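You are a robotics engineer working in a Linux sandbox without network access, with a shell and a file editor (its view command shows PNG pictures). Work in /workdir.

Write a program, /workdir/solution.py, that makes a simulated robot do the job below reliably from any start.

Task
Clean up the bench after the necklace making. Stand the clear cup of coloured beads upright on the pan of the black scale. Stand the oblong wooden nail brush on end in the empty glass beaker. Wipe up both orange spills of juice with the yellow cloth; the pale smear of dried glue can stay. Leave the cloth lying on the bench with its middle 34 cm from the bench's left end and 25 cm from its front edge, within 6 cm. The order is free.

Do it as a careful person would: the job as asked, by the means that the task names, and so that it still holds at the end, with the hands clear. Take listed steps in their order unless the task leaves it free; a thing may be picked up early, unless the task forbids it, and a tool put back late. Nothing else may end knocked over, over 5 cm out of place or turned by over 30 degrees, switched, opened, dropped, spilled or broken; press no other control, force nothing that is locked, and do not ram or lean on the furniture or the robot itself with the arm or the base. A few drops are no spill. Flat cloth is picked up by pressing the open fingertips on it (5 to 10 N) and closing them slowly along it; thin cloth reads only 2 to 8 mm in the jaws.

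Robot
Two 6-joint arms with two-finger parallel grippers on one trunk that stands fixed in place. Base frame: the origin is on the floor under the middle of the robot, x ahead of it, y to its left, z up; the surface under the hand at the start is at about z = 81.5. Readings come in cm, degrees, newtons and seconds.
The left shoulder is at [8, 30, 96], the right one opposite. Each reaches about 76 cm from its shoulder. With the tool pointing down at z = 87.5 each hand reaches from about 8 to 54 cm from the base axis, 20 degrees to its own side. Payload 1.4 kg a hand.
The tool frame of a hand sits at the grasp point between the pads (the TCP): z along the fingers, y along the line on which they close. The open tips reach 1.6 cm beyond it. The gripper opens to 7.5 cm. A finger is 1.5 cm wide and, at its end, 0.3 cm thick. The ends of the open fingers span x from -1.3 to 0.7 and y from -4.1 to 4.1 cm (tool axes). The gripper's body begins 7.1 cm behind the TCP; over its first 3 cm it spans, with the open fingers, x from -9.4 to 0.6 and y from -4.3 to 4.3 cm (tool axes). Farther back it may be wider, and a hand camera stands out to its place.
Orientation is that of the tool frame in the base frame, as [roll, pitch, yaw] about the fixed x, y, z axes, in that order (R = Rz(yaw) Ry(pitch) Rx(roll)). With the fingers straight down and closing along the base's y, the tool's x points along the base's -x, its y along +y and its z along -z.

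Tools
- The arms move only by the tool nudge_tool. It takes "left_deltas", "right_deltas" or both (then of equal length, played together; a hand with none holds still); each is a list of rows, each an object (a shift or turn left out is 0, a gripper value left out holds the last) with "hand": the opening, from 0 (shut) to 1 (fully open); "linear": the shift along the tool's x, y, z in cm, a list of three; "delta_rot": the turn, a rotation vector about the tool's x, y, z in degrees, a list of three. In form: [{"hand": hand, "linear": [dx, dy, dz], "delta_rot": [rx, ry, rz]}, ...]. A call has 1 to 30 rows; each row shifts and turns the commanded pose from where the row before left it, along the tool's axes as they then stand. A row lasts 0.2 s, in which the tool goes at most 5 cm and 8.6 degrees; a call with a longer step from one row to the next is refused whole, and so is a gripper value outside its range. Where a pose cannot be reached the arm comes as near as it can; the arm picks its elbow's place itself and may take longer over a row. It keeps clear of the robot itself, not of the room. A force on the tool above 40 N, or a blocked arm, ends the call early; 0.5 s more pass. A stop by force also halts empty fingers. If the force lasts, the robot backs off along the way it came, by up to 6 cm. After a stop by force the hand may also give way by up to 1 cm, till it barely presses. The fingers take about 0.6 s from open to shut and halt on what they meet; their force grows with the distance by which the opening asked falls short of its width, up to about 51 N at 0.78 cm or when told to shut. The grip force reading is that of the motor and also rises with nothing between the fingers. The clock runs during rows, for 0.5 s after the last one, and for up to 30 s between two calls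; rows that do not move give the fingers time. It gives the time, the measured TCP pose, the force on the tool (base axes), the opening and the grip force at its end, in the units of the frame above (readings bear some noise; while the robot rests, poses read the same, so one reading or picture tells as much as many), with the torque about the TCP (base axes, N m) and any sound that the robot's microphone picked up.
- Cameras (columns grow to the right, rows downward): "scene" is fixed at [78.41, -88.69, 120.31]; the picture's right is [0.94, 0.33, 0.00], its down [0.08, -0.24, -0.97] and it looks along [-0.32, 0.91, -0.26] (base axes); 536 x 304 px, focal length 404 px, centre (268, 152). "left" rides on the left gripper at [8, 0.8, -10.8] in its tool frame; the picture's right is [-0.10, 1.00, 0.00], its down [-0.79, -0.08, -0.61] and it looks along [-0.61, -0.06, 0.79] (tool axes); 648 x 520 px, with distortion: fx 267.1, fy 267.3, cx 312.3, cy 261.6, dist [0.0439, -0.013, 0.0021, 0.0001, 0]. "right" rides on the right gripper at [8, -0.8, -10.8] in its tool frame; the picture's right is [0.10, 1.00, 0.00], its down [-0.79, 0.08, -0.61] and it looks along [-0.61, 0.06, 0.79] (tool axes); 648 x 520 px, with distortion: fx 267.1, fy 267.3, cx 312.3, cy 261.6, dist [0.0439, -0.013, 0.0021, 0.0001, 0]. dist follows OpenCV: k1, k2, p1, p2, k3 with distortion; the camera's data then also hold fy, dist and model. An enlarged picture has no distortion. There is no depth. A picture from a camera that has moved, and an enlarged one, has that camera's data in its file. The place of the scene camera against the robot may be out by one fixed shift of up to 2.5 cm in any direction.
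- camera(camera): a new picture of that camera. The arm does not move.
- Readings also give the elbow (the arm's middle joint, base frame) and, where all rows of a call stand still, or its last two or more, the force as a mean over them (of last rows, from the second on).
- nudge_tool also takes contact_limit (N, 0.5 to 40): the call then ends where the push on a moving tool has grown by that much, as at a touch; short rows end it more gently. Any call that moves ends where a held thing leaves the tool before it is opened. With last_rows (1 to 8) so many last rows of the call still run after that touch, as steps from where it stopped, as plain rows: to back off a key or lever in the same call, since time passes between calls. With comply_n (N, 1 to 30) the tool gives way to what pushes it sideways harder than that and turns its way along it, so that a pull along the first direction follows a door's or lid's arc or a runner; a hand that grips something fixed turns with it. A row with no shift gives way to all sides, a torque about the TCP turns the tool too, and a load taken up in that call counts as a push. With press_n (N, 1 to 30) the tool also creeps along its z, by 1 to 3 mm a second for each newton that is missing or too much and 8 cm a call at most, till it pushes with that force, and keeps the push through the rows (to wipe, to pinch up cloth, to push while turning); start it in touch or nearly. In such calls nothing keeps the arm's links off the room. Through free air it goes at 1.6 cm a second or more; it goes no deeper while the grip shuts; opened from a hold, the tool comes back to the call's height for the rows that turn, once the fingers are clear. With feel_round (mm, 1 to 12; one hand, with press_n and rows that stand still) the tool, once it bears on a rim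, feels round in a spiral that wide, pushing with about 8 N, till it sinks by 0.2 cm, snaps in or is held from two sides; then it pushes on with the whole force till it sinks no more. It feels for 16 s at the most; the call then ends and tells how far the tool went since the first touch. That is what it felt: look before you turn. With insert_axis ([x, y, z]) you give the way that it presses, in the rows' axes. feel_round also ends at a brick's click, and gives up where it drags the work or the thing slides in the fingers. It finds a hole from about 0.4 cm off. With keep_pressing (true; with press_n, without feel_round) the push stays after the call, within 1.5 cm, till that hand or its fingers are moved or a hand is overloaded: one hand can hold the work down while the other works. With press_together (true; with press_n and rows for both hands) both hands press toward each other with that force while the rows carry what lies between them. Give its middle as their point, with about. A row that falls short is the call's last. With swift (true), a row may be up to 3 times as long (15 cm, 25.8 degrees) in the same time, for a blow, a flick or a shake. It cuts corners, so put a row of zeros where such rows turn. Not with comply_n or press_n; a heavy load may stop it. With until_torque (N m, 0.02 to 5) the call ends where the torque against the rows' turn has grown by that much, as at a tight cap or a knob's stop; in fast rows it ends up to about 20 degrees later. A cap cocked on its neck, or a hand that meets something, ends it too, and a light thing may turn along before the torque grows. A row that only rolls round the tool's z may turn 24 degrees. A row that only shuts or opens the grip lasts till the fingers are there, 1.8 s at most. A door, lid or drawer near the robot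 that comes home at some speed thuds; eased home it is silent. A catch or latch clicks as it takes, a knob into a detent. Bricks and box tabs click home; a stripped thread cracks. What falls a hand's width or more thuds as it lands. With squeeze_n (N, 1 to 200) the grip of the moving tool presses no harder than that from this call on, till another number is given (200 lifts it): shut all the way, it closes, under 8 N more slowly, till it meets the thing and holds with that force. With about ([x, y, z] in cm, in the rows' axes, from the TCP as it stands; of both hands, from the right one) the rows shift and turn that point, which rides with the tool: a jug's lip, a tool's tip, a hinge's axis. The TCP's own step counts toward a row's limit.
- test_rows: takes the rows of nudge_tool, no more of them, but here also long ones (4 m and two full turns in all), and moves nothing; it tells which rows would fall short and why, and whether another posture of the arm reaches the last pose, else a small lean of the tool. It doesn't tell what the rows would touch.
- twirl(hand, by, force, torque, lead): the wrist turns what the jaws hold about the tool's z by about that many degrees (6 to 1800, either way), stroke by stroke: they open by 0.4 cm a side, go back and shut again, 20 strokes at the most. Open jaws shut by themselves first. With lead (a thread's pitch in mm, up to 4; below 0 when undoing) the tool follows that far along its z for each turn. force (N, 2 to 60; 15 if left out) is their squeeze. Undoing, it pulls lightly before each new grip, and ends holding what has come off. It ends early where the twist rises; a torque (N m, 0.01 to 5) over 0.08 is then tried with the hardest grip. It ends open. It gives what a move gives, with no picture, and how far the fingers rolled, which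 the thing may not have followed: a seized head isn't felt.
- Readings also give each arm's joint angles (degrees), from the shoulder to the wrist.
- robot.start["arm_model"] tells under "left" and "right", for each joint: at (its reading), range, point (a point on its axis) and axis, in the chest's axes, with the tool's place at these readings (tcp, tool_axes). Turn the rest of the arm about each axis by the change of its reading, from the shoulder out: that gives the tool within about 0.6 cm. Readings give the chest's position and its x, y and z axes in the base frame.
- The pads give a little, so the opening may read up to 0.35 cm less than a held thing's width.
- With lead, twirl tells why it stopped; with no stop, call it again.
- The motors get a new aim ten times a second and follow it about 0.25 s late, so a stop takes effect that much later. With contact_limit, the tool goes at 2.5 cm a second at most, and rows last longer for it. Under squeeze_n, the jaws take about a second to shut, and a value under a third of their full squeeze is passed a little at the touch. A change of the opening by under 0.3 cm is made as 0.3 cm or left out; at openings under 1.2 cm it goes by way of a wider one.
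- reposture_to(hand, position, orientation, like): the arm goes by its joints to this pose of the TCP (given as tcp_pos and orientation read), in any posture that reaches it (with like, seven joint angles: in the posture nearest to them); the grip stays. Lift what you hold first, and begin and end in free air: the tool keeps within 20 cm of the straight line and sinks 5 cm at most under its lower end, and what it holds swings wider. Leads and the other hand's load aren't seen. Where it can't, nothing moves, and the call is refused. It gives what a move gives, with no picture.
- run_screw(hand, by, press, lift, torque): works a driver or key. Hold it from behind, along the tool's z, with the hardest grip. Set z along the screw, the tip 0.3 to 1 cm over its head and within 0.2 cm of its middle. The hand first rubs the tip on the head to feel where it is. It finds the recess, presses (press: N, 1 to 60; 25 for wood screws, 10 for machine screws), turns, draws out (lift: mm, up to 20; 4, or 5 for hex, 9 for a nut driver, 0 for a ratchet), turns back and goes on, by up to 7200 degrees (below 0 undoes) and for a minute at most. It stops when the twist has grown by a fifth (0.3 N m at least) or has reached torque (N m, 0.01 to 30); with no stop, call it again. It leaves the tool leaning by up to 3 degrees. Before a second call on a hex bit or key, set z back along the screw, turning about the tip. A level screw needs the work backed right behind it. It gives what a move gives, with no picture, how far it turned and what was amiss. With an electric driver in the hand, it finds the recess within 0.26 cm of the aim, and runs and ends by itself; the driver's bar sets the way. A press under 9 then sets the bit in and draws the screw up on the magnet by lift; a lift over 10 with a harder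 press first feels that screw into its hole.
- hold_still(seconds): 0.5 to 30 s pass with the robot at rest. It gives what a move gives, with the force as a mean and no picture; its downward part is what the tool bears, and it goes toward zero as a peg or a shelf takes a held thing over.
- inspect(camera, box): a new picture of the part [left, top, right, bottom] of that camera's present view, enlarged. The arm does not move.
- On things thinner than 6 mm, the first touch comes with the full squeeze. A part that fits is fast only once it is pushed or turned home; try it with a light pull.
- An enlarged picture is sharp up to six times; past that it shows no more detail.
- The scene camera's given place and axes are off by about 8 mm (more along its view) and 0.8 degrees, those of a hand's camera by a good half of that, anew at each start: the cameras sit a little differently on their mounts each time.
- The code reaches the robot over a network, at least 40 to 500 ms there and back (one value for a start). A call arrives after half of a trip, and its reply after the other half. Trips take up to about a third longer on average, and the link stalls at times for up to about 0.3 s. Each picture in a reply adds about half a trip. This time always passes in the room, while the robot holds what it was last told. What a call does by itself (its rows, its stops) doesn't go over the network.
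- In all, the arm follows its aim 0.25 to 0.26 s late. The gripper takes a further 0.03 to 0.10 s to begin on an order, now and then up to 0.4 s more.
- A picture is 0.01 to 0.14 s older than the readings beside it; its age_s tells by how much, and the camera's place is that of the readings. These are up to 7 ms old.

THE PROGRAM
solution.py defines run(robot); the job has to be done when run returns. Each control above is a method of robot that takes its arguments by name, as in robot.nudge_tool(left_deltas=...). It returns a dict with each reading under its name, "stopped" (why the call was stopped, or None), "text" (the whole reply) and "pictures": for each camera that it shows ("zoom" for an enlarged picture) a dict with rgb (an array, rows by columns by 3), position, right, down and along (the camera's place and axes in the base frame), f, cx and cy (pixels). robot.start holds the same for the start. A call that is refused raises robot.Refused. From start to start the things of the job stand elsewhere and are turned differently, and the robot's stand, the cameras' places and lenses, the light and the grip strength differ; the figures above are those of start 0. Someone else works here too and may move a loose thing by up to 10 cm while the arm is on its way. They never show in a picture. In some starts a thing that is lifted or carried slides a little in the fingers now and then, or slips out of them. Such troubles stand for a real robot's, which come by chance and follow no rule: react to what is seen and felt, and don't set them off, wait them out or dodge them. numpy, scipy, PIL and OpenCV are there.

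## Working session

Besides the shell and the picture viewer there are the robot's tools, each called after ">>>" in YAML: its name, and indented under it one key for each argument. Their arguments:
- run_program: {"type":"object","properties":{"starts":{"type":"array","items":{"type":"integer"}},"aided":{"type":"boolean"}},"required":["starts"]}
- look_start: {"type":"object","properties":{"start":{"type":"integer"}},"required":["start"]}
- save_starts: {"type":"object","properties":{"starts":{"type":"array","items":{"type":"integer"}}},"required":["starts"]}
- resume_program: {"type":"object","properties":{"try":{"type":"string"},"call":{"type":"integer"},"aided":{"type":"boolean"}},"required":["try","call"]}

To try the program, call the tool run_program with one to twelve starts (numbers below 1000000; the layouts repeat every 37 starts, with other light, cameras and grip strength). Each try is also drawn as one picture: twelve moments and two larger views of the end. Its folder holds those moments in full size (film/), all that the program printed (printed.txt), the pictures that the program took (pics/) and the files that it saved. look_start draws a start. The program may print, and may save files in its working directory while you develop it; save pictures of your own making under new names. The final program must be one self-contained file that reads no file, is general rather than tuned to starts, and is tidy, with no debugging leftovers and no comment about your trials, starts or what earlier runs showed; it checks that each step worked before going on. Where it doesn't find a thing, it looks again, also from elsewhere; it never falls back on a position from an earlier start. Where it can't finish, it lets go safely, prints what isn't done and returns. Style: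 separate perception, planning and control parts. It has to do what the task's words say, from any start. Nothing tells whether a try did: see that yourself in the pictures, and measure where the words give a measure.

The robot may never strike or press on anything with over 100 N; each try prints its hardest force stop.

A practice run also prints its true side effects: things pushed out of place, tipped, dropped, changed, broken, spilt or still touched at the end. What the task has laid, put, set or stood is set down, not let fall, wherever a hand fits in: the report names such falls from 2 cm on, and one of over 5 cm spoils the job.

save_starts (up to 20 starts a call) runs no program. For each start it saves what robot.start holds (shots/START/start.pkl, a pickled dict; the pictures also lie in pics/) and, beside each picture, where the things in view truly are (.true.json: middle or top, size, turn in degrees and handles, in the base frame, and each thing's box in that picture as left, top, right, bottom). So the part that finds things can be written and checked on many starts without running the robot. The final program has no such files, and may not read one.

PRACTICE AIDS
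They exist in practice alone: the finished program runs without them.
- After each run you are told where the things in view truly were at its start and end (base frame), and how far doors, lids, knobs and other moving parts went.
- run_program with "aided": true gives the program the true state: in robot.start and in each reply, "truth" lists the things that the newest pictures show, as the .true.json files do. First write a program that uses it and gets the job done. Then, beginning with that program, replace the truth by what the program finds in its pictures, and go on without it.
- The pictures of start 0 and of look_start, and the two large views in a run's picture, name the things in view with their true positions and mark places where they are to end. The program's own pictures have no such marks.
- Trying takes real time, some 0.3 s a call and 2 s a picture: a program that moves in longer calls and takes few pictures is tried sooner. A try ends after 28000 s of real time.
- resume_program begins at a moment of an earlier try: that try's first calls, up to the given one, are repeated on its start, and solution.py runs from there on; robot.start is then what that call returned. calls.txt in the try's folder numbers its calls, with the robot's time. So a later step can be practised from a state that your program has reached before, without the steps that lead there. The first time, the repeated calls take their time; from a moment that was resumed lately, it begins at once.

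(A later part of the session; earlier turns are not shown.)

```bash
cd /workdir; cat src/p3_planning.py
```

```text
# ======================================================================================
# Planning: obstacles, routes and grasps
# ======================================================================================

@dataclass
class Prism:
    """An upright obstacle: a rectangle widened by `radius`."""

    pose: Pose
    top: float
    radius: float = 0.0
    half: tuple = (0.0, 0.0)

    def distance(self, points):
        """Negative for points within it."""
        def from_corner(a, b):
            return np.hypot(np.maximum(a, 0), np.maximum(b, 0)) + np.minimum(np.maximum(a, b), 0)

        local = np.abs(self.pose.local(points)[..., :2]) - self.half
        beside = from_corner(local[..., 0], local[..., 1]) - self.radius
        return from_corner(beside, points[..., 2] - self.top)


def upright(point):
    return Pose(np.asarray(point, float), np.eye(3))


CUP_TAPER = (CUP_RIM_RADIUS - CUP_FOOT_RADIUS) / CUP_HEIGHT
ROBOT_PLATE = Prism(upright([0, 0, 0]), 88.7, half=(15.6, 45))
BENCH_TOP = Prism(upright([0, 0, 0]), BENCH_Z - 0.3, half=(100, 150))   # a touch does no harm
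ANYTHING_ON_BENCH = Prism(upright([0, 0, 0]), BENCH_Z + BEAKER_HEIGHT + 1, half=(100, 150))
CLOTH_CELL, JUICE_CELL = 0.3, 0.15   # the spacing of the points that stand for them
LAST_DROPS = 0.3                     # square cm of juice that count as wiped
CLOTH_TOLERANCE = 3.5


@dataclass
class Scene:
    """What is known of the bench. A thing is None while its place is unknown."""

    corner: np.ndarray = None   # front left corner of the bench top
    scale: Pose = None
    cup: np.ndarray = None      # middle of its foot
    beaker: np.ndarray = None   # middle of its rim
    brush: Pose = None          # while it lies on the bench
    brush_in_beaker: bool = False
    stamp: Pose = None
    card: np.ndarray = None     # points that it covered at first
    cloth: np.ndarray = None    # points that it covers
    spills: np.ndarray = None   # points that the puddles covered at first
    juice: np.ndarray = None    # points that have not been seen clean since
    bare: cKDTree = None        # points of the bench with nothing on them

    def obstacles(self, *ignore):
        found = {"plate": ROBOT_PLATE, "bench": BENCH_TOP}
        if self.scale is not None:
            found["scale"] = Prism(self.scale, BENCH_Z + SCALE_HEIGHT + 0.2,
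                                   half=(SCALE_LENGTH / 2, SCALE_WIDTH / 2))
        if self.cup is not None:
            found["cup"] = Prism(upright(self.cup), self.cup[2] + CUP_HEIGHT, CUP_RIM_RADIUS)
        if self.beaker is not None:
            found["beaker"] = Prism(upright(self.beaker), self.beaker[2] + 0.6, BEAKER_RADIUS)
        if self.brush is not None:
            across = on_bench([*self.brush.p[:2], bearing(grasp_frame(self.brush, 0).R[:, 1])])
            *half, height = np.abs(across.local(self.brush.apply(BRUSH_BODY))).max(axis=0)
            found["brush"] = Prism(across, BENCH_Z + height + 0.2, half=half)
        if self.stamp is not None:
            found["stamp foot"] = Prism(self.stamp, BENCH_Z + STAMP_FOOT[2],
                                        half=np.array(STAMP_FOOT[:2]) / 2)
            found["stamp knob"] = Prism(self.stamp, BENCH_Z + STAMP_HEIGHT, STAMP_KNOB_RADIUS)
        return [prism for name, prism in found.items() if name not in ignore]

    def brush_parts(self):
        if self.brush_in_beaker:
            rings = [circle(BEAKER_RADIUS, z) for z in (0.6, -BEAKER_HEIGHT)]
            return [self.beaker + np.concatenate(rings)]
        return [] if self.brush is None else [self.brush.apply(BRUSH_BODY)]

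    def cup_parts(self):
        return [] if self.cup is None else [self.cup + CUP_POINTS]

    def stamp_parts(self):
        if self.stamp is None:
            return []
        half = np.array(STAMP_FOOT) * [0.5, 0.5, 0] + 0.4
        return [self.stamp.apply(box_corners(-half, half + STAMP_FOOT[2] * Z)),
                self.stamp.apply(box_corners((-2, -2, 0), (2, 2, STAMP_HEIGHT + 0.4)))]

    def beside_spills(self):
        """The things that the cloth could push along: their points, and the fingers' gap to them."""
        things = [(self.beaker, BEAKER_RADIUS + 3.5), (self.card, 5.0)]
        return [(np.atleast_2d(points), gap) for points, gap in things if points is not None]

    def cloth_goal(self):
        return self.corner + [CLOTH_FROM_FRONT, -CLOTH_FROM_LEFT, 0]

    def cup_is_on_pan(self):
        if self.scale is None or self.cup is None:
            return False
        offset = self.scale.local(self.cup)[:2] - [PAN_OFFSET, 0]
        return np.abs(offset).max() < PAN_WIDTH / 2 - CUP_FOOT_RADIUS

    def juice_is_gone(self):
        return self.juice is not None and len(self.juice) * JUICE_CELL ** 2 < LAST_DROPS

    def beaker_is_on_juice(self):
        return (self.beaker is not None
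                and level_distance(self.juice, self.beaker).min() < BEAKER_RADIUS + 1.8)

    def cloth_is_in_place(self):
        return (self.cloth is not None
                and level_distance(self.cloth.mean(axis=0), self.cloth_goal()) < CLOTH_TOLERANCE)


def hand_spheres(opening):
    """Spheres (x, y, z, radius) in the tool frame that stand for the fingers, body and camera."""
    spheres = [(8.7, 0, -11.8, 2.7), (4.5, 0, -12, 1.6), (1, 0, -12, 1.6), (-4.4, 0, -12.5, 3.2)]
    spheres += [(x, y, z, 0.3) for x in np.linspace(-9.2, 0.5, 5) for y in (-4.1, -2, 0, 2, 4.1)
                for z in (-6.5, -9.8)]
    for z in (1.6, 1.0, 0.4, -0.2, -0.8, -1.4, -2.0, -2.8, -3.7, -4.8, -6.5):
        back = np.interp(-z, (-1.6, 2, 3.7, 4.8), (-0.7, -3.9, -6.5, -9.6))
        thick = np.interp(-z, (-1.6, 1, 4.8), (0.3, 0.8, 2.3))
        spheres += [(x, side * (opening / 2 + out), z, 0) for x in np.linspace(0.55, back, 5)
                    for side in (-1, 1) for out in (0, thick)]
    return np.array(spheres, float)


def clearance(model, q, opening, obstacles, load=None):
    """For each posture, the gap from the arm, with the points `load` in its hand, to each obstacle."""
    elbow, joint, wrist, tcp, axes = model.chain(q + model.offset)
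    local = hand_spheres(opening)
    if load is not None:
        local = np.concatenate([local, np.insert(load, 3, 0, axis=1)])
    points = model.drift + np.concatenate(
        [tcp[:, None] + local[:, :3] @ axes.transpose(0, 2, 1),
         np.stack([wrist, joint, (2 * joint + elbow) / 3], axis=1)], axis=1)
    columns = [Prism(upright(model.base), 102, 6.0), Prism(upright(model.base * [1, -1, 1]), 126, 8.0)]
    gaps = np.stack([obstacle.distance(points) for obstacle in obstacles + columns], axis=1)
    return (gaps - np.append(local[:, 3], [4.0, 4.0, 3.5])).min(axis=2)


def comfort(model, poses, opening, obstacles, load=None, gap=1.0):
    """How well the arm takes each pose of a stack: below 0 not at all, 1 well, 1.5 at the most."""
    q = model.joints_for(poses)
    score = np.minimum((model.slack(q) - 2) / 8, 1.5)
    for part in np.array_split(np.flatnonzero(score > 0), 1 + len(q) // 400):
        room = clearance(model, q[part], opening, obstacles, load).min(axis=1)
        score[part] = np.minimum(score[part], room / gap - 0.1)
    return score


def choices(*options):
    """Every combination of the options, as one flat array for each."""
    return [column.ravel() for column in np.meshgrid(*options, indexing="ij")]


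def joint_line(a, b, step=3.0):
    return np.linspace(a, b, int(np.abs(b - a).max() / step) + 2)


def straight_line(model, a, b):
    """The joints along a straight move of the tool."""
    return np.array([model.joints_for(pose) for pose in [a] + a.line_to(b, 1.0, 3.0)])


def is_clear(model, path, ends, opening, obstacles, load):
    """Whether a path keeps its distance. Near its given ends it may be as close as they are."""
    if model.slack(path).min() < min(0.5, model.slack(ends).min() - 0.1):
        return False
    at_ends = clearance(model, ends, opening, obstacles, load)
    away = np.linalg.norm(model.true_pose(path).p[:, None] - model.true_pose(ends).p, axis=-1)
    needed = np.minimum((at_ends - 0.3 + 0.12 * away[..., None]).min(axis=1), 1.8)
    return bool((clearance(model, path, opening, obstacles, load) >= needed).all())


def plan_route(model, start, goal, opening, obstacles, load=None):
    """Legs of joint postures from start to goal, by way of higher postures where needed."""
    ends = np.array([start, goal])
    nodes = list(ends)
    for q in ends:
        nodes += [model.joints_for(model.true_pose(q).shifted(lift * Z)) for lift in (4, 8, 12)]
        nodes += [np.array([q[0], *high, 90, q[5] / 2]) for high in ((5, 85, 80), (15, 65, 72))]
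    nodes = [q for i, q in enumerate(nodes) if i < 2 or model.slack(q) > 2]
    queue, done = [(0.0, [0])], set()
    while queue:
        cost, trail = heapq.heappop(queue)
        legs = [joint_line(nodes[a], nodes[b]) for a, b in zip(trail, trail[1:])]
        if trail[-1] in done or legs and not is_clear(model, legs[-1], ends, opening, obstacles, load):
            continue
        if trail[-1] == 1:
            return legs
        done.add(trail[-1])
        for i in set(range(len(nodes))) - done:
            effort = np.linalg.norm((nodes[i] - nodes[trail[-1]]) * [1, 1, 1, 0.6, 0.4, 0.2])
            heapq.heappush(queue, (cost + effort + 10, trail + [i]))
    raise Trouble("no free route for the arm")


def plan_level_route(model, start, goal, opening, obstacles, load):
    """Legs between two tool poses that keep the load level: up, across, round obstacles, down."""
    ends = np.array([model.joints_for(start), model.joints_for(goal)])
    aside = unit(np.cross(Z, goal.p - start.p + 1e-3 * X))
    halfway = start.R @ Rotation.from_rotvec(start.turn_to(goal) / 2, degrees=True).as_matrix()
    options = sorted(zip(*choices((1.5, 4, 7, 10), (0, -5, 5, -10, 10, -16, 16), (0.5, 0.2))),
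                     key=lambda option: 2 * option[0] + abs(option[1]))
    for lift, detour, share in options:
        z = max(start.p[2], goal.p[2]) + lift
        middle = Pose(at_height(start.p + share * (goal.p - start.p) + detour * aside, z), halfway)
        stops = [start, Pose(at_height(start.p, z), start.R), *[middle] * bool(detour),
                 Pose(at_height(goal.p, z), goal.R), goal]
        legs = [straight_line(model, a, b) for a, b in zip(stops, stops[1:])]
        if is_clear(model, np.concatenate(legs), ends, opening, obstacles, load):
            return legs
    return None


def plan_look(eyes, points, obstacles):
    """The arm and tool pose whose camera shows most of the points, from near and steeply above.

    `eyes` holds one earlier picture from each open hand, which tells what its camera can see.
    """
    middle, plans = at_height(points.mean(axis=0), BENCH_Z), []
    for eye in eyes:
        turn, tilt, back, height = choices(np.arange(-60, 61, 20), np.arange(-12, 49, 10),
                                           (0, 5, 10, 15, 20), (22, 26, 30, 34))
        yaw = bearing(middle - eye.model.base) + turn
        axes = tool_axes(yaw, tilt)
        cameras = middle - back[:, None] * heading(yaw) + np.outer(height, Z)
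        poses = Pose(cameras - axes @ eye.mount.p, axes)
        shown = eye.sees(eye.tool.apply((points - poses.p[:, None]) @ axes)).mean(axis=1)
        score = 6 * shown + 20 * height / (height ** 2 + back ** 2) - np.abs(turn) / 600
        score[comfort(eye.model, poses, FULL_OPENING, obstacles, gap=3) < 0.3] = 0
        plans.append((score.max(), eye.model.side, poses[score.argmax()]))
    score, side, pose = max(plans, key=lambda plan: plan[0])
    if score < 3:
        raise Trouble("no arm can look at that place")
    return side, pose


APPROACH = 9.0   # a grasp is neared from this far


@dataclass
class Transfer:
    """How one arm takes a thing and where it puts it. `held` is the thing's pose in the tool frame."""

    side: str
    opening: float
    pick: Pose
    place: Pose
    held: Pose
    score: float
    approach: float = APPROACH


def standoff(poses, distance):
    """Away from a grasp: back along fingers that slant from the camera, else straight up."""
    away = np.where(poses.R[..., 2:, 0] < 0, -poses.R[..., 2], Z)
    return poses.shifted(distance * away)


def approach_comfort(model, poses, opening, obstacles, gap, approach=APPROACH):
    return np.min([comfort(model, standoff(poses, back), opening, obstacles, gap=gap)
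                   for back in (0, 3, approach)], axis=0)


CUP_POINTS = np.concatenate([circle(CUP_FOOT_RADIUS + CUP_TAPER * z, z, 14)
                             for z in np.linspace(0, CUP_HEIGHT, 4)])


def rim_grasp(wall, tilt):
    """The tool in the cup's frame, pinching its left (+1) or right (-1) wall flat from above."""
    depth, axes = 2.3, tool_axes(0, tilt)
    tips = axes @ np.array([0.5, 0, 1.6]), axes @ np.array([-0.7, 0, 1.6])
    lowest = np.minimum(tips[0][:, 2], tips[1][:, 2])
    back = tips[0][:, 0] - (lowest + depth - tips[0][:, 2]) * np.tan(np.radians(tilt))
    front = tips[1][:, 0] + depth * np.tan(np.radians(np.maximum(42 - tilt, 0)))
    rim = Pose(np.outer(wall * (CUP_RIM_RADIUS - 0.2), Y) + CUP_HEIGHT * Z,
               rot(X, -wall * np.degrees(np.arctan(CUP_TAPER))))
    return rim.times(Pose(np.outer(-(back + front) / 2, X) - np.outer(lowest + depth, Z), axes))


def plan_cup(models, scene):
    """The best way to pinch the cup's rim and stand it on the pan with one tilt of the hand."""
    opening, plans = 3.8, []
    wall, tilt = choices((-1, 1), np.arange(10, 56, 5.0))
    grasps = rim_grasp(wall, tilt)
    for model in models:
        grasp, turn = choices(np.arange(len(wall)), np.arange(-75, 76, 15.0))
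        picks = Pose(scene.cup, rot(Z, bearing(scene.cup - model.base) + turn)).times(grasps[grasp])
        taking = np.minimum(
            approach_comfort(model, picks, opening, scene.obstacles("cup"), 1.5),
            comfort(model, picks.shifted(4 * Z), opening, scene.obstacles("cup"), gap=1.5))
        taking = (taking - np.abs(turn) / 300).reshape(len(wall), -1)
        grasp, turn, short = choices(np.arange(len(wall)), np.arange(-30, 31, 10.0), (0.3, 1.2, 2.0))
        pan = scene.scale.apply([PAN_OFFSET, 0, SCALE_HEIGHT])
        spots = pan - np.outer(short, heading(bearing(pan - model.base)))
        places = Pose(spots, rot(Z, bearing(pan - model.base) + turn)).times(grasps[grasp])
        putting = np.min([comfort(model, places.shifted(lift * Z), opening, scene.obstacles("cup"))
                          for lift in (0, 4)], axis=0)
        putting = (putting - np.abs(turn) / 300 - short / 3).reshape(len(wall), -1)
        for k in range(len(wall)):
            place = places[k * putting.shape[1] + putting[k].argmax()]
            plans += [Transfer(model.side, opening, picks[k * taking.shape[1] + i], place,
                               grasps[k].inverse(),
                               min(taking[k, i], putting[k].max() + 0.5) - tilt[k] / 100)
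                      for i in np.argsort(-taking[k])[:3]
                      if taking[k, i] > 0 and putting[k].max() > -0.5]
    for plan in sorted(plans, key=lambda plan: -plan.score)[:25]:
        model = next(model for model in models if model.side == plan.side)
        if plan_level_route(model, plan.pick.shifted(Z), plan.place.shifted(1.5 * Z), 0.5,
                            scene.obstacles("cup"), plan.held.apply(CUP_POINTS)):
            return plan
    raise Trouble("no way to carry the cup to the scale")


BRUSH_POINTS = np.concatenate([BRUSH_BODY[:16] * [scale, 1, flip]
                               for scale in (1, 0.4) for flip in (1, -1)])
GRIP_FROM_END, GRIP_ABOVE_MIDDLE = 1.5, 0.5
BRUSH_RELEASE = 4.3   # the opening that lets the brush go inside the beaker


def stands(brush):
    return np.all(brush.R[..., 2, 0] > 0.7)


def grasp_frame(brush, flips):
    """The brush's frame, with z up if it lies: as it is (0), or for a grasp from the other side (1)."""
    turns = 180 * np.asarray(flips)
    if stands(brush):
        return Pose(brush.p, brush.R @ rot(X, turns))
    return Pose(brush.p, rot(Z, bearing(brush.R[..., 0]) + turns))


def end_grasp(tilt):
    """The tool in the brush's frame, on its +x end and slanted towards the other end."""
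    return Pose(np.array([BRUSH_LENGTH / 2 - GRIP_FROM_END, 0, GRIP_ABOVE_MIDDLE]), tool_axes(0, -tilt))


def hanging_in_beaker(beaker, yaw, lean, held):
    """The tool's pose when the held brush hangs as deep in the beaker as the fingers allow.

    `lean` is the brush's angle from upright; its middle is in the middle of the beaker.
    """
    down = -held.R[..., 0]
    axes = tool_axes(yaw, np.degrees(np.arctan2(down[..., 0], down[..., 2])) - lean)
    middle = (axes @ held.p[..., None])[..., 0]
    fingers = hand_spheres(BRUSH_RELEASE)[:, :3] @ np.swapaxes(axes, -1, -2)
    over_rim = np.abs(level_distance(fingers, middle[..., None, :]) - BEAKER_RADIUS) < 0.55
    z = np.maximum(beaker[2] - np.where(over_rim, fingers[..., 2], 1.0).min(axis=-1),
                   beaker[2] - BEAKER_HEIGHT + 0.4 + BRUSH_LENGTH / 2 - middle[..., 2])
    return Pose((beaker - middle) * [1, 1, 0] + z[..., None] * Z, axes)


def hover_over_beaker(place, held, height=BRUSH_LENGTH + 0.5):
    return place.shifted(height * (place.R @ held.R)[..., 0])


def peek_at_beaker(model, beaker, yaw, lean, held):
    """The brush high, slanted and beside the beaker, so that the camera has the whole rim in view."""
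    axes = hanging_in_beaker(beaker, yaw, lean + 15, held).R
    beside = beaker + rot(Z, yaw) @ [-3, 7.3 * model.sign, 2.6]
    return Pose(beside - axes @ held.apply(-BRUSH_LENGTH / 2 * X), axes)


def plan_insertion(model, scene, held):
    """The best yaw and lean in which an arm lowers the held brush into the beaker, and its score."""
    turn, lean = choices(np.arange(-90, 91, 7.5), (0.0, 3.0, 6.0, 9.0))
    yaw = bearing(scene.beaker - model.base) + turn
    places = hanging_in_beaker(scene.beaker, yaw, lean, held)
    others = scene.obstacles("brush", "beaker")
    stops = (peek_at_beaker(model, scene.beaker, yaw, lean, held), hover_over_beaker(places, held),
             places, places.backed(6))
    score = np.min([comfort(model, poses, BRUSH_RELEASE, others, gap=1.5) for poses in stops], axis=0)
    best = np.argmax(np.where(score > 0, score - lean / 12 - np.abs(turn) / 200, score - 9))
    return yaw[best], lean[best], score[best] - lean[best] / 20


def end_grasp_options(models, scene, brushes):
    """For each arm, end and slant: the scores of a stack of brush poses, and how it is done."""
    obstacles = scene.obstacles("brush")
    tilts, approach = ((60, 70, 50, 80, 40), 5.0) if stands(brushes) else ((25, 30, 20, 15), APPROACH)
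    for model, tilt in [(model, tilt) for model in models for tilt in tilts]:
        held = end_grasp(tilt).inverse()
        yaw, lean, putting = plan_insertion(model, scene, held)
        if putting < 0.1:
            continue
        place = hanging_in_beaker(scene.beaker, yaw, lean, held)
        for end, opening in [(end, opening) for end in (0, 1) for opening in (6.2, 5.2)]:
            picks = grasp_frame(brushes, end).times(end_grasp(tilt))
            taking = np.minimum(approach_comfort(model, picks, opening, obstacles, 0.5, approach),
                                comfort(model, picks.shifted(4 * Z), opening, obstacles, gap=0.5))
            score = (np.minimum(taking, min(putting, 1.1)) - 0.15 * (opening < 6)
                     - abs(tilt - tilts[0] - 2) / 50)
            yield Transfer(model.side, opening, picks, place, held, score, approach)


def plan_brush(models, scene):
    """The way to take the brush by one end and lower it into the beaker, or None."""
    best = max(end_grasp_options(models, scene, scene.brush[None]),
               key=lambda plan: plan.score[0], default=None)
    if best is None or best.score[0] < (-0.3 if stands(scene.brush) else 0.35):
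        return None
    return replace(best, pick=best.pick[0], score=best.score[0])


def plan_brush_turn(models, scene):
    """The way to lay the brush down anew, so that an arm can then take it by one end."""
    if stands(scene.brush):
        raise Trouble("no way to take the standing brush")
    x, y, yaw = choices(np.arange(26, 51, 4.0), np.arange(-42, 63, 4.0), np.arange(0, 180, 22.5))
    spots = Pose(np.stack([x, y, np.full(len(x), scene.brush.p[2])], axis=1), rot(Z, yaw))
    footprint = np.array([(a, b, 0) for a in np.linspace(-6, 6, 7) for b in (-3, 0, 3)])
    corners = spots.p[:, None] + footprint @ spots.R.transpose(0, 2, 1)
    own = (np.abs(grasp_frame(scene.brush, 0).local(corners)[..., :2]) < [7.5, 5]).all(axis=-1)
    on_top = (corners[..., 0] > scene.corner[0] + 2) & (corners[..., 1] < scene.corner[1] - 2)
    spots = spots[(((scene.bare.query(corners[..., :2])[0] < 0.6) | own) & on_top).all(axis=1)]
    later = np.max([np.full(len(spots.p), -1.0)]
                   + [plan.score for plan in end_grasp_options(models, scene, spots)], axis=0)
    spots, later = spots[later > 0.4], later[later > 0.4]
    obstacles, plans = scene.obstacles("brush"), []
    for model, end, tilt, opening in [(model, end, tilt, opening) for model in models for end in (0, 1)
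                                      for tilt in (0, 15, 30) for opening in (6.2, 5.2)]:
        grasp = Pose(GRIP_ABOVE_MIDDLE * Z, tool_axes(0, tilt))
        pick = grasp_frame(scene.brush, [end]).times(grasp)
        taking = approach_comfort(model, pick, opening, obstacles, 0.5)[0] - 0.15 * (opening < 6)
        for flip in (0, 1) if taking > 0 and len(later) else ():
            places = grasp_frame(spots, flip).times(grasp)
            putting = np.minimum(approach_comfort(model, places, 5.2, obstacles, 0.5), later)
            score = (putting.clip(-9, 1.2) + taking
                     - level_distance(spots.p, scene.brush.p) / 60 - tilt / 200)
            score[model.slack(model.joints_for(places)) < 4] = -9
            plans.append(Transfer(model.side, opening, pick[0], places[score.argmax()],
                                  grasp.inverse(), score.max()))
    best = max(plans, key=lambda plan: plan.score, default=None)
    if best is None or best.score < -1:
        raise Trouble("no way to take the brush")
    return best


PUSH_OPENING, PINCH_OPENING = 4.0, 5.0


def plan_push(models, scene):
    """The arm and the two tool poses that slide the beaker's foot a little way off the juice."""
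    way, length = choices(np.arange(0, 360, 15.0), np.arange(2.0, 9.0, 0.5))
    ahead, foot = heading(way), at_height(scene.beaker, BENCH_Z + 1)
    feet, others = foot + length[:, None] * ahead, scene.obstacles("beaker")
    gap = cKDTree(scene.juice).query(feet)[0] - BEAKER_RADIUS
    room = np.min([prism.distance(feet) for prism in scene.obstacles("beaker", "bench")]
                  + [cKDTree(scene.cloth).query(feet)[0], feet[:, 0] - scene.corner[0]], axis=0)
    cost = np.maximum(3.5 - gap, 0) + 3 * np.maximum(length - 4.5, 0) + length / 10
    cost[(gap < 2) | (room < BEAKER_RADIUS + 1)] = np.inf
    cradle = Pose(foot + 2.2 * Z - (BEAKER_RADIUS + 0.35) * ahead, tool_axes(way + 180, -15))
    starts, ends = cradle.shifted(-1.5 * ahead), cradle.shifted(length[:, None] * ahead)
    ease = np.array([np.minimum(approach_comfort(model, starts, PUSH_OPENING, scene.obstacles(), 1.0),
                                approach_comfort(model, ends, PUSH_OPENING, others, 1.0))
                     for model in models])
    costs = np.where(ease > 0.3, cost - ease, np.inf)
    arm, best = np.unravel_index(costs.argmin(), costs.shape)
    if not np.isfinite(costs.min()):
        raise Trouble("no arm can slide the beaker off the juice")
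    return models[arm].side, starts[best], ends[best]


def on_tips(point, axes):
    """The tool with the lowest corner of its fingertips at a point."""
    corners = np.array([(0.55, 0, 1.6), (-0.7, 0, 1.6)]) @ np.swapaxes(axes, -1, -2)
    return Pose(point - corners.mean(axis=-2) * [1, 1, 0] - corners[..., 2:].min(axis=-2) * Z, axes)


def leading_spot(cloth, towards, inset=3.5):
    """A spot within the cloth's edge, on the side from which it is pulled towards a point."""
    around = cKDTree(cloth).query_ball_point(cloth, inset, return_length=True)
    within = cloth[around > 0.97 * around.max()]
    middle = cloth.mean(axis=0)
    ahead, aside, _ = ((within - middle) @ rot(Z, bearing(towards - middle))).T
    return within[np.argmax(ahead - 0.6 * np.abs(aside))]


def zigzag(juice, ahead, lead, overrun, dwell=0):
    """Fingertip points that cross the juice in the direction `ahead`, swinging from side to side."""
    frame = Pose(at_height(juice[0], BENCH_Z + 0.6), rot(Z, bearing(ahead)))
    low, high = frame.local(juice).min(axis=0), frame.local(juice).max(axis=0)
    along = np.pad(np.arange(low[0] - lead, high[0] + overrun, 1.7), (0, dwell), mode="edge")
    return frame.apply([(x, (low[1] + high[1]) / 2 + 2 * (-1) ** k, 0) for k, x in enumerate(along)])


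def long_stroke(scene):
    """A stroke over all the juice. It swings out a little further, since the cloth lags behind."""
    stroke = zigzag(scene.juice, -X, 1, 7.5)
    return stroke + np.clip((stroke.mean(axis=0) - scene.cloth.mean(axis=0)) @ Y, -1.5, 1.5) * Y


def patch_stroke(scene):
    """A stroke over the largest remnant. It heads for a thing close by, so the cloth trails away."""
    juice = scene.juice
    densest = juice[cKDTree(juice).query_ball_point(juice, 2.0, return_length=True).argmax()]
    patch = juice[level_distance(juice, densest) < 4]
    for points, gap in scene.beside_spills():
        nearest = points[level_distance(points, densest).argmin()]
        if level_distance(nearest, patch).min() < gap + 3:
            return zigzag(patch, nearest - densest, 7, 0, dwell=4)
    return zigzag(patch, -X, 1, 4.5)


def wiping_way(scene):
    """Fingertip points that pull the cloth over the juice, then back to its place.

    Spread out, it takes all the juice in one long stroke and is folded over on the way back.
    Once folded, it takes one remnant at a time, backing off first so that no flap sweeps ahead.
    """
    spread = len(scene.cloth) * CLOTH_CELL ** 2 > 350
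    stroke = long_stroke(scene) if spread else patch_stroke(scene)
    stroke[:, 0] = np.maximum(stroke[:, 0], scene.corner[0] + 3.5)
    end, lift = scene.cloth_goal() + (3.5 if spread else 1) * X, (6 if spread else 3) * Z
    turn = at_height(stroke[-2:].mean(axis=0), BENCH_Z)
    back = np.linspace(turn + 4 * unit(end - turn), end - 5 * X, 4) + lift
    way = np.array([*stroke, *back, end + 1.2 * Z])
    for points, gap in scene.beside_spills():
        short = np.maximum(gap - cKDTree(points[:, :2]).query(way[:, :2])[0], 0)
        way += short[:, None] * unit((way - points.mean(axis=0)) * [1, 1, 0])
    ahead = at_height(turn - stroke[:2].mean(axis=0), 0)
    spot = leading_spot(scene.cloth, turn + ahead, 3.5 if spread else 2.8)
    run_up = (spot - way[0]) @ unit(ahead)
    backing_off = [spot - run_up * unit(ahead) + lift / 2] if run_up > 1 else []
    return [spot, *backing_off, *way]


def laying_way(scene):
    """Fingertip points that pull the cloth's middle to its place."""
    shift = scene.cloth_goal() - scene.cloth.mean(axis=0)
    spot = leading_spot(scene.cloth, scene.cloth_goal())
    return [spot, *np.linspace(spot + Z, spot + shift + unit(shift) + Z, 4)]


def plan_drag(models, scene, way):
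    """The arm and tool poses that take the fingertips along a way, from a pinch at its start.

    The hand's attitude is the cheapest sequence: clear of things, steep, and changing little.
    """
    obstacles = scene.obstacles("bench")
    yaw, tilt = choices(np.arange(-90, 91, 15.0), np.arange(0, 46, 5.0))
    axes = tool_axes(yaw, tilt)
    change = ((yaw[:, None] - yaw) / 25) ** 2 + ((tilt[:, None] - tilt) / 20) ** 2
    plans = []
    for model in models:
        total, trails = (tilt / 12) ** 3 + np.abs(yaw) / 60, np.zeros((len(yaw), 0), int)
        for k, point in enumerate(way):
            poses = on_tips(point, axes)
            ease = (comfort(model, poses, 1.0, obstacles, gap=1.5) if 0 < k < len(way) - 1
                    else approach_comfort(model, poses, PINCH_OPENING, obstacles, 1.5))
            before = (total + change).argmin(axis=1) if k else np.arange(len(yaw))
            total = (total[before] + change[np.arange(len(yaw)), before] + tilt / 300
                     + np.where(ease > 0.1, 2 * np.maximum(1.1 - ease, 0), np.inf))
            trails = np.column_stack([trails[before], np.arange(len(yaw))])
        plans.append((total.min(), model.side,
                      [on_tips(point, axes[i]) for point, i in zip(way, trails[total.argmin()])]))
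    cost, side, poses = min(plans, key=lambda plan: plan[0])
    if not np.isfinite(cost):
        raise Trouble("no arm can pull the cloth that way")
    return side, poses
```

```bash
cd /workdir; cat src/p1_geometry.py; cat src/p4_control.py; cat dev/load.py dev/t_drop.py dev/pm.py
```

```text
"""Clears the bench: cup onto the scale, brush into the beaker, spills wiped, cloth laid down.

Lengths are in cm and angles in degrees, in the robot's base frame unless said otherwise.
"""
import heapq
from collections import Counter
from dataclasses import dataclass, replace
from functools import partial
from itertools import product

import cv2
import numpy as np
from scipy.optimize import least_squares
from scipy.spatial import cKDTree
from scipy.spatial.transform import Rotation

# ======================================================================================
# The job, the sizes of its things, and the robot's geometry
# ======================================================================================

BENCH_Z = 81.5
CLOTH_FROM_LEFT, CLOTH_FROM_FRONT = 34.0, 25.0

CUP_HEIGHT, CUP_RIM_RADIUS, CUP_FOOT_RADIUS, BEAD_LEVEL = 8.5, 3.7, 2.7, 2.8
BEAKER_HEIGHT, BEAKER_RADIUS = 9.5, 3.5
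BRUSH_LENGTH, BRUSH_WIDTH, BRUSH_HEIGHT, BRUSH_BLOCK = 9.5, 3.6, 3.4, 1.9
SCALE_LENGTH, SCALE_WIDTH, SCALE_HEIGHT, PAN_WIDTH, PAN_OFFSET = 22.0, 17.0, 1.8, 14.0, 1.8
STAMP_FOOT, STAMP_KNOB_RADIUS, STAMP_HEIGHT = (6.2, 3.2, 2.0), 1.7, 7.8

SIDES = ("left", "right")
FULL_OPENING = 7.5
X, Y, Z = np.eye(3)


class Trouble(Exception):
    """A step did not work; the caller may recover and try again."""


def rot(axis, degrees):
    """Rotation matrices about the unit vector `axis`, one for each angle."""
    angle = np.radians(np.asarray(degrees, float))[..., None, None]
    cross = np.cross(np.eye(3), axis)
    return np.eye(3) + np.sin(angle) * cross + (1 - np.cos(angle)) * (cross @ cross)


def heading(degrees):
    """The level unit vector with this compass angle."""
    return rot(Z, degrees) @ X


def bearing(vector):
    return np.degrees(np.arctan2(vector[..., 1], vector[..., 0]))


def unit(vectors):
    return vectors / np.linalg.norm(vectors, axis=-1, keepdims=True)


def at_height(point, z):
    return np.array([point[0], point[1], z])


def level_distance(a, b):
    return np.linalg.norm(np.asarray(a)[..., :2] - np.asarray(b)[..., :2], axis=-1)


def tool_axes(yaw, tilt):
    """Fingers down, then swung by `tilt` towards the heading `yaw`, away from the camera."""
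    return rot(Z, yaw) @ rot(Y, 180 - np.asarray(tilt, float))


@dataclass
class Pose:
    """A place and axes, or a stack of them."""

    p: np.ndarray
    R: np.ndarray

    def apply(self, points):
        return self.p + np.asarray(points, float) @ self.R.T

    def local(self, points):
        return (np.asarray(points, float) - self.p) @ self.R

    def times(self, other):
        return Pose(self.p + (self.R @ other.p[..., None])[..., 0], self.R @ other.R)

    def inverse(self):
        back = np.swapaxes(self.R, -1, -2)
        return Pose(-(back @ self.p[..., None])[..., 0], back)

    def __getitem__(self, index):
        stack = np.broadcast_shapes(self.p.shape[:-1], self.R.shape[:-2])
        return Pose(np.broadcast_to(self.p, (*stack, 3))[index],
                    np.broadcast_to(self.R, (*stack, 3, 3))[index])

    def shifted(self, vector):
        return Pose(self.p + vector, self.R)

    def backed(self, distance):
        return self.shifted(-distance * self.R[..., 2])

    def turn_to(self, other):
        """The turn to the other pose, as a rotation vector in this pose's axes."""
        return Rotation.from_matrix(self.R.T @ other.R).as_rotvec(degrees=True)

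    def line_to(self, other, step, turn):
        """Evenly spaced poses after this one, up to the other."""
        twist = self.turn_to(other)
        count = int(np.ceil(max(np.linalg.norm(other.p - self.p) / step,
                                np.linalg.norm(twist) / turn, 1)))
        return [Pose(self.p + t * (other.p - self.p),
                     self.R @ Rotation.from_rotvec(t * twist, degrees=True).as_matrix())
                for t in np.arange(1, count + 1) / count]


class ArmModel:
    """Kinematics and calibration of one arm.

    Joints are base swing, shoulder, elbow, wrist pitch, wrist yaw and roll, as the motors read
    them. The true joints differ by offsets, which leave the TCP in place at the starting posture.
    """

    SHOULDER, UPPER_ARM, FOREARM, ELBOW_BEND, WRIST = 2.0, 26.4, 25.22, 13.76, 7.39
    WRIST_TO_TCP = np.array([4.4, 0.0, 16.65])
    LEAST_ELBOW = 26.0

    def __init__(self, side, start):
        model = start["arm_model"][side]
        self.side, self.sign = side, 1.0 if side == "left" else -1.0
        self.base = at_height(model["point"][0], model["point"][1][2]) + start["chest position"]
        self.low, self.high = np.delete(np.array(model["range"]), 2, axis=0).T
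        self.low[2] = self.LEAST_ELBOW
        self.first_joints = np.delete(start[side + "_joint angles"], 2)
        self.offset, self.drift = np.zeros(6), np.zeros(3)
        self.camera_shift = np.zeros(3)   # true camera place minus the given one, in tool axes
        self.grey = np.full(3, 170.0)     # how this hand's camera shows the bare bench

    def set_offset(self, offset):
        self.offset = offset
        at_wrist = offset * [0, 0, 0, 1, 0.7, 1]
        self.drift = (self.read_pose(self.first_joints).p
                      - self.read_pose(self.first_joints + at_wrist).p)

    def chain(self, q):
        """Elbow, wrist pitch joint, wrist centre, TCP and tool axes of the ideal arm."""
        q = np.asarray(q, float)
        plane = rot(Z, -self.sign * q[..., 0])
        pitch = q[..., 1] + q[..., 2] + q[..., 3]

        def link(length, angle):
            return length * (plane @ rot(Y, angle))[..., 2]

        elbow = self.base + link(self.SHOULDER, 90) + link(self.UPPER_ARM, q[..., 1])
        joint = elbow + link(self.FOREARM, q[..., 1] + q[..., 2] - self.ELBOW_BEND)
        wrist = joint + link(self.WRIST, pitch)
        axes = (plane @ rot(Y, pitch) @ rot(X, -self.sign * (q[..., 4] - 90))
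                @ rot(Z, -self.sign * q[..., 5]))
        return elbow, joint, wrist, wrist + axes @ self.WRIST_TO_TCP, axes

    def read_pose(self, q):
        """The tool's pose as the robot reads it and takes it in commands."""
        return Pose(*self.chain(q)[3:])

    def true_pose(self, q):
        return self.read_pose(q + self.offset).shifted(self.drift)

    def joints_for(self, pose):
        """Joint readings that truly give a pose, or each of a stack; NaN where out of reach."""
        wrist = pose.p - self.drift - pose.R @ self.WRIST_TO_TCP - self.base
        swing = bearing(wrist)
        axes = rot(Z, -swing) @ pose.R
        pitch = np.degrees(np.arctan2(axes[..., 0, 2], axes[..., 2, 2])) % 360
        side = np.degrees(np.arcsin(np.clip(-axes[..., 1, 2], -1, 1)))
        roll = bearing((rot(X, -side) @ rot(Y, -pitch) @ axes)[..., 0])
        out = (np.hypot(wrist[..., 0], wrist[..., 1]) - self.SHOULDER
               - self.WRIST * np.sin(np.radians(pitch)))
        up = wrist[..., 2] - self.WRIST * np.cos(np.radians(pitch))
        cosine = ((out ** 2 + up ** 2 - self.UPPER_ARM ** 2 - self.FOREARM ** 2)
                  / (2 * self.UPPER_ARM * self.FOREARM))
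        bend = np.arccos(np.where(np.abs(cosine) < 1, cosine, np.nan))
        shoulder = np.degrees(np.arctan2(out, up) - np.arctan2(
            self.FOREARM * np.sin(bend), self.UPPER_ARM + self.FOREARM * np.cos(bend)))
        elbow = np.degrees(bend) + self.ELBOW_BEND
        return np.stack([-self.sign * swing, shoulder, elbow, pitch - shoulder - elbow,
                         90 - self.sign * side, -self.sign * roll], axis=-1) - self.offset

    def slack(self, q):
        """Degrees left to the nearest joint limit; negative where there is no such posture."""
        return np.nan_to_num(np.minimum(q - self.low, self.high - q).min(axis=-1), nan=-99)


def finger_corners(opening):
    """Corner points of each finger in the tool frame, shape (2, n, 3)."""
    outline = [(0.6, 1.6, 0.3), (-0.8, 1.6, 0.3), (0.6, -1.0, 0.9), (-3.9, -2.0, 1.2),
               (0.6, -4.8, 2.4), (-6.5, -3.7, 1.8), (-9.6, -4.8, 2.4), (0.6, -7.3, 2.4),
               (-9.6, -6.5, 2.4)]
    return np.array([[(x, side * (opening / 2 + out), z) for x, z, thick in outline
                      for out in (0, thick)] for side in (-1, 1)])


def box_corners(low, high):
    return np.array([(x, y, z) for x in (low[0], high[0]) for y in (low[1], high[1])
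                     for z in (low[2], high[2])], float)


GRIPPER_BODY = box_corners((-9.4, -4.3, -9.9), (0.7, 4.3, -5.6))



# ======================================================================================
# Control: moving an arm and its hand
# ======================================================================================

FAST, CARRY, SLOW, WIPE, CREEP = 3.6, 1.8, 1.0, 0.6, 0.4   # cm in a row of 0.2 s
MOST_ROWS = 30


class Link:
    """The robot and its newest readings."""

    def __init__(self, robot):
        self.robot, self.state = robot, robot.start

    def call(self, name, **arguments):
        try:
            reply = getattr(self.robot, name)(**arguments)
        except self.robot.Refused as refusal:
            raise Trouble(f"the robot refused a move: {refusal}") from refusal
        if "time" in reply:
            self.state = reply
        return reply


def paced(model, path, speed):
    """Postures along a path, one for each row, starting and stopping softly."""
    poses = model.read_pose(path)
    turns = Rotation.from_matrix(poses.R)
    effort = np.maximum(np.linalg.norm(np.diff(poses.p, axis=0), axis=1) / speed,
                        np.degrees((turns[:-1].inv() * turns[1:]).magnitude()) / min(4 * speed, 7.5))
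    run = np.append(0, np.cumsum(effort + 1e-6))
    count = int(np.ceil(run[-1])) + 2
    shares = np.minimum(np.minimum(np.arange(count), np.arange(count)[::-1]) / 3 + 1 / 3, 1)
    marks = np.append(0, np.cumsum(shares)) * run[-1] / shares.sum()
    return np.stack([np.interp(marks, run, joint) for joint in path.T], axis=1)


@dataclass
class Load:
    """A thing in the hand."""

    name: str
    points: np.ndarray   # its surface, in its own frame
    held: Pose           # its pose in the tool frame
    home: Pose           # its pose before it was lifted
    width: float         # the opening that it gave
    release: float       # the opening that lets it go


class Arm:
    """Moves one arm by true poses. Rows are relative, so each move starts from the readings."""

    def __init__(self, link, side):
        self.link, self.side = link, side
        self.model = ArmModel(side, link.state)
        self.load = None

    def reading(self, name):
        return self.link.state[f"{self.side}_{name}"]

    @property
    def joints(self):
        return np.delete(self.reading("joint angles"), 2)

    @property
    def tool(self):
        return self.model.true_pose(self.joints)

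    @property
    def opening(self):
        return self.reading("gripper_width")

    @property
    def carried(self):
        """The points of the load in the tool frame."""
        return self.load and self.load.held.apply(self.load.points)

    def can_reach(self, pose):
        return self.model.slack(self.model.joints_for(pose)) > 2

    def has_load(self):
        return self.load is not None and self.opening > 0.45 * self.load.width

    def nudge(self, rows, **options):
        """Sends rows in one call. Returns why they were cut short, or None."""
        reply = self.link.call("nudge_tool", **options, **{f"{self.side}_deltas": rows})
        return reply["stopped"] or next((key for key in reply if "out of reach" in key), None)

    def play(self, rows, **options):
        for first in range(0, len(rows), MOST_ROWS):
            stop = self.nudge(rows[first:first + MOST_ROWS], **options)
            if stop:
                raise Trouble(f"the {self.side} arm stopped: {stop}")
            if self.load is not None and not self.has_load():
                raise Trouble(f"the {self.load.name} has left the fingers")

    def follow(self, legs, speed):
        """Goes along legs of joint postures, the first of which begins where the arm is."""
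        rows = []
        for leg in legs:
            if not np.isfinite(leg).all() or self.model.slack(leg[-1]) < -1:
                raise Trouble(f"the {self.side} arm cannot reach there")
            poses = self.model.read_pose(paced(self.model, leg, speed))
            rows += [{"linear": poses[i].local(poses.p[i + 1]).tolist(),
                      "delta_rot": poses[i].turn_to(poses[i + 1]).tolist()}
                     for i in range(len(poses.p) - 1)]
        self.play(rows)

    def travel(self, goal, obstacles, speed=FAST):
        """Goes to a posture or pose by a route that keeps clear of the obstacles."""
        q = self.model.joints_for(goal) if isinstance(goal, Pose) else goal
        if self.model.slack(q) < 0:
            raise Trouble(f"the {self.side} arm cannot reach there")
        if np.abs(q - self.joints).max() > 1.5:
            legs = plan_route(self.model, self.joints, q, self.opening, obstacles, self.carried)
            self.follow(legs, speed)

    def carry(self, goal, obstacles):
        """Takes the load to a pose, level and low. All but the cup may go another way if need be."""
        legs = plan_level_route(self.model, self.tool, goal, self.opening, obstacles, self.carried)
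        if legs is not None:
            self.follow(legs, SLOW)
        elif self.load.name != "cup":
            self.travel(goal, obstacles, CARRY)
        else:
            raise Trouble("no free way for the cup")

    def glide(self, *poses, speed=SLOW):
        """Goes through the poses in straight lines, without a stop."""
        lines = [straight_line(self.model, a, b) for a, b in zip([self.tool, *poses], poses)]
        self.follow([np.concatenate(lines)], speed)

    def settle(self, pose, speed=SLOW, within=0.2):
        """Goes straight to a pose and takes out what the soft joints leave of the way."""
        for lag in (2.5, 1.5, 1.3, 1.0):
            tool = self.tool
            if np.linalg.norm(pose.p - tool.p) < within and np.linalg.norm(tool.turn_to(pose)) < 1.2:
                return
            self.glide(pose, speed=speed)
            if np.linalg.norm(pose.p - self.tool.p) > lag:
                raise Trouble(f"something holds the {self.side} hand back")

    def rise(self, height):
        """Lifts the hand as far as it can, leaning it or shifting it to keep it in reach."""
        tool = self.tool
        inward = unit((self.model.base - tool.p) * [1, 1, 0])
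        for share, lean, back in zip(*choices((1, 0.7, 0.4), (0, 8, -8, 16, 24), (0, 3))):
            pose = Pose(tool.p + share * height * Z + back * inward,
                        rot(np.cross(Z, inward), lean) @ tool.R)
            if self.can_reach(pose):
                self.glide(pose, speed=CARRY)
                return

    def draw_back(self, length, height):
        """Draws the fingers back along themselves, then on and up as far as that is in reach."""
        tool = self.tool
        ends = [tool.backed(3 + share * (length - 3)).shifted(rise * height * Z)
                for share, rise in zip(*choices((1, 0.6, 0.3), (1, 0.6, 0.3)))]
        self.glide(tool.backed(3).shifted(Z), *[end for end in ends if self.can_reach(end)][:1])

    def jaw_rows(self, width, steps):
        widths = np.linspace(self.opening, width, steps + 1)[1:]
        return [{"hand": float(np.clip(w / FULL_OPENING, 0, 1))} for w in widths] + [{}, {}]

    def open(self, width, steps=1):
        self.load = None
        if abs(width - self.opening) > 0.3:
            self.play(self.jaw_rows(width, steps))

    def grip(self, force):
        self.play(self.jaw_rows(0, 1), squeeze_n=force)

    def pinch(self):
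        """Presses the open fingertips on the cloth just under them, draws them together and lifts."""
        self.play([{}] * 8, press_n=7)
        for steps in (12, 4, 3):   # folds that give way between the fingers end the call early
            if not self.nudge(self.jaw_rows(0, steps), press_n=7, squeeze_n=50):
                break
        pressed = self.tool.p[2]
        for _ in range(8):
            self.glide(self.tool.backed(1.0))
            if self.tool.p[2] > pressed + 0.4:
                return

    def look(self):
        picture = self.link.call("camera", camera=self.side)["pictures"][self.side]
        return View(picture, self.model, self.joints, self.opening)
import pickle, cv2, numpy as np, sys, os, glob
sys.path.insert(0,'/workdir/dev')
def load(run,limit=10**9,decode=True):
    out=[]
    with open(f'/workdir/runs/{run}/rec.pkl','rb') as f:
        while len(out)<limit:
            try: name,kw,r=pickle.load(f)
            except EOFError: break
            for p in r.get('pictures',{}).values() if decode else (): p['rgb']=cv2.imdecode(p['rgb'],1)
            out.append((name,kw,r))
    return out
def parts(*names):
    g={'__name__':'sol'}
    import types
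    m=types.ModuleType('sol'); sys.modules['sol']=m
    for f in sorted(glob.glob('/workdir/src/p*.py')):
        if not names or any(n in f for n in names): exec(compile(open(f).read(),f,'exec'),m.__dict__)
    return m
import json
np.set_printoptions(suppress=True,precision=2,linewidth=200)
STARTS=[0,1,2,3,5,10,11,12,16,17,23,32]
def truth(n):
    d={}
    for f in glob.glob(f'/workdir/shots/{n%37}/pics/*.true.json'):
        d.update({t['name']:t for t in json.load(open(f))['things']})
    return d
def shift(n):
    c=truth(n)['cleaning cloth']['centre']; return np.array([c[0]-56.2,c[1]-5.8,0])
def views_of(S,run,start_pics=False,limit=10**9,keep=lambda i,n:True):
    L=load(run,limit,False); st=L[0][2]; M={s:S.ArmModel(s,st) for s in S.SIDES}; V={s:[] for s in S.SIDES}; last=st
    for i,(n,k,r) in enumerate(L):
        if 'time' in r: last=r
        for c,p in r.get('pictures',{}).items():
            if c in M and (i or start_pics) and (i<40 or keep(i,len(L))):
                p['rgb']=cv2.imdecode(p['rgb'],1); v=S.View(p,M[c],np.delete(last[c+'_joint angles'],2),last[c+'_gripper_width']); v.call=i; v.side=c; v.state=last; V[c].append(v)
    return M,V
def calibrated(S,run,**k):
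    M,V=views_of(S,run,**k)
    for s in S.SIDES:
        sv=V[s][:nsurvey(run)]
        S.calibrate_joints(M[s],sv); S.calibrate_mount(M[s],sv); S.calibrate_colour(M[s],sv)
        for v in V[s]: v.relocate()
    return M,V
def nsurvey(run): return 5 if run[:3]=='009' else 6 if int(run[:3])<16 else 8
def plain(S,run,keep=(),opening={}):
    """calibrated views of a run without recorder (needs shots/START/start.pkl); openings by call"""
    st=pickle.load(open(f'/workdir/shots/{run.split("start")[1]}/start.pkl','rb')); M={s:S.ArmModel(s,st) for s in S.SIDES}; V={s:[] for s in S.SIDES}
    mount={s:S.View(st['pictures'][s],M[s],M[s].first_joints,7.5).mount for s in S.SIDES}
    calls=[int(l.split()[0]) for l in open(f'/workdir/runs/{run}/calls.txt') if 'camera' in l]
    files=[f for f in sorted(glob.glob(f'/workdir/runs/{run}/pics/*.png')) if '/000_' not in f]
    for k,(c,f) in enumerate(zip(calls,files)):
        if k>=16 and c not in keep: continue
        s='left' if 'left' in f else 'right'; p=json.load(open(f[:-3]+'json')); p['rgb']=cv2.imread(f)[...,::-1].copy()
        R=S.Rotation.from_matrix(np.transpose([p[k] for k in ('right','down','along')])).as_matrix()
        v=S.View(p,M[s],M[s].joints_for(S.Pose(np.array(p['position']),R).times(mount[s].inverse())),opening.get(c,7.49)); v.call=c; v.side=s; V[s].append(v)
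    for s in S.SIDES:
        sv=V[s][:8]; S.calibrate_joints(M[s],sv); S.calibrate_mount(M[s],sv); S.calibrate_colour(M[s],sv)
        for v in V[s]: v.relocate()
    return M,V


_play = Arm.play
_drops = [0]
def _dropping(self, rows, **options):
    import inspect
    names = [f.function for f in inspect.stack()]
    if "bring_over_beaker" in names and "travel" in names and len(rows) > 8 and _drops[0] < 2:
        rng = np.random.default_rng(int(abs(self.joints).sum() * 100)); _drops[0] += 1
        k = min(int(len(rows) * rng.uniform(0.4, 1.1)), len(rows) - 1); print("practice drop at row", k, "of", len(rows))
        _play(self, rows[:k] + [{**rows[k], "hand": 0.65}, {}, {}], **options)
        self.load = None
        raise Trouble("practice drop")
    _play(self, rows, **options)
Arm.play = _dropping
"""pm.py cols scale RUN:call ... -> view/a.png"""
import sys; sys.path.insert(0,'/workdir/dev')
from load import *
cols,sc=int(sys.argv[1]),float(sys.argv[2]); ims=[]; C={}
for a in sys.argv[3:]:
    run,cs=a.split(':')
    if run not in C: C[run]=load(run)
    for c in cs.split(','):
        for p in C[run][int(c)][2]['pictures'].values():
            im=cv2.resize(np.ascontiguousarray(p['rgb'][::-1,::-1,::-1]),None,fx=sc,fy=sc,interpolation=cv2.INTER_AREA)
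            cv2.putText(im,f'{run[4:]}:{c}',(4,14),0,.5,(0,0,255),1); ims.append(im)
while len(ims)%cols: ims.append(np.zeros_like(ims[0]))
cv2.imwrite('/workdir/view/a.png',np.vstack([np.hstack(ims[i:i+cols]) for i in range(0,len(ims),cols)]))
```

```bash
cd /workdir; cat runs/035_start20460/printed.txt | head -60; python3 dev/pm.py 3 0.8 035_start20460:108,198,239,279,318,359; cat dev/drops.sh
```

```text
#!/bin/bash
for r in /workdir/runs/$1_*; do echo -n "$(basename $r) "; grep -E "practice drop at|Looking|Planning|Not done|survey|turned|released|Error|real" $r/out.txt | grep -v "again: practice" | sed -E 's/array//g; s/stamp .*//; s/survey: in beaker/S/; s/[][()]//g; s/ +/ /g; s/ [0-9]+s / /; s/False brush //; s/practice drop at row/DROP/' | cut -c1-95 | sed 1d | tr '\n' '|' ; echo; done
```

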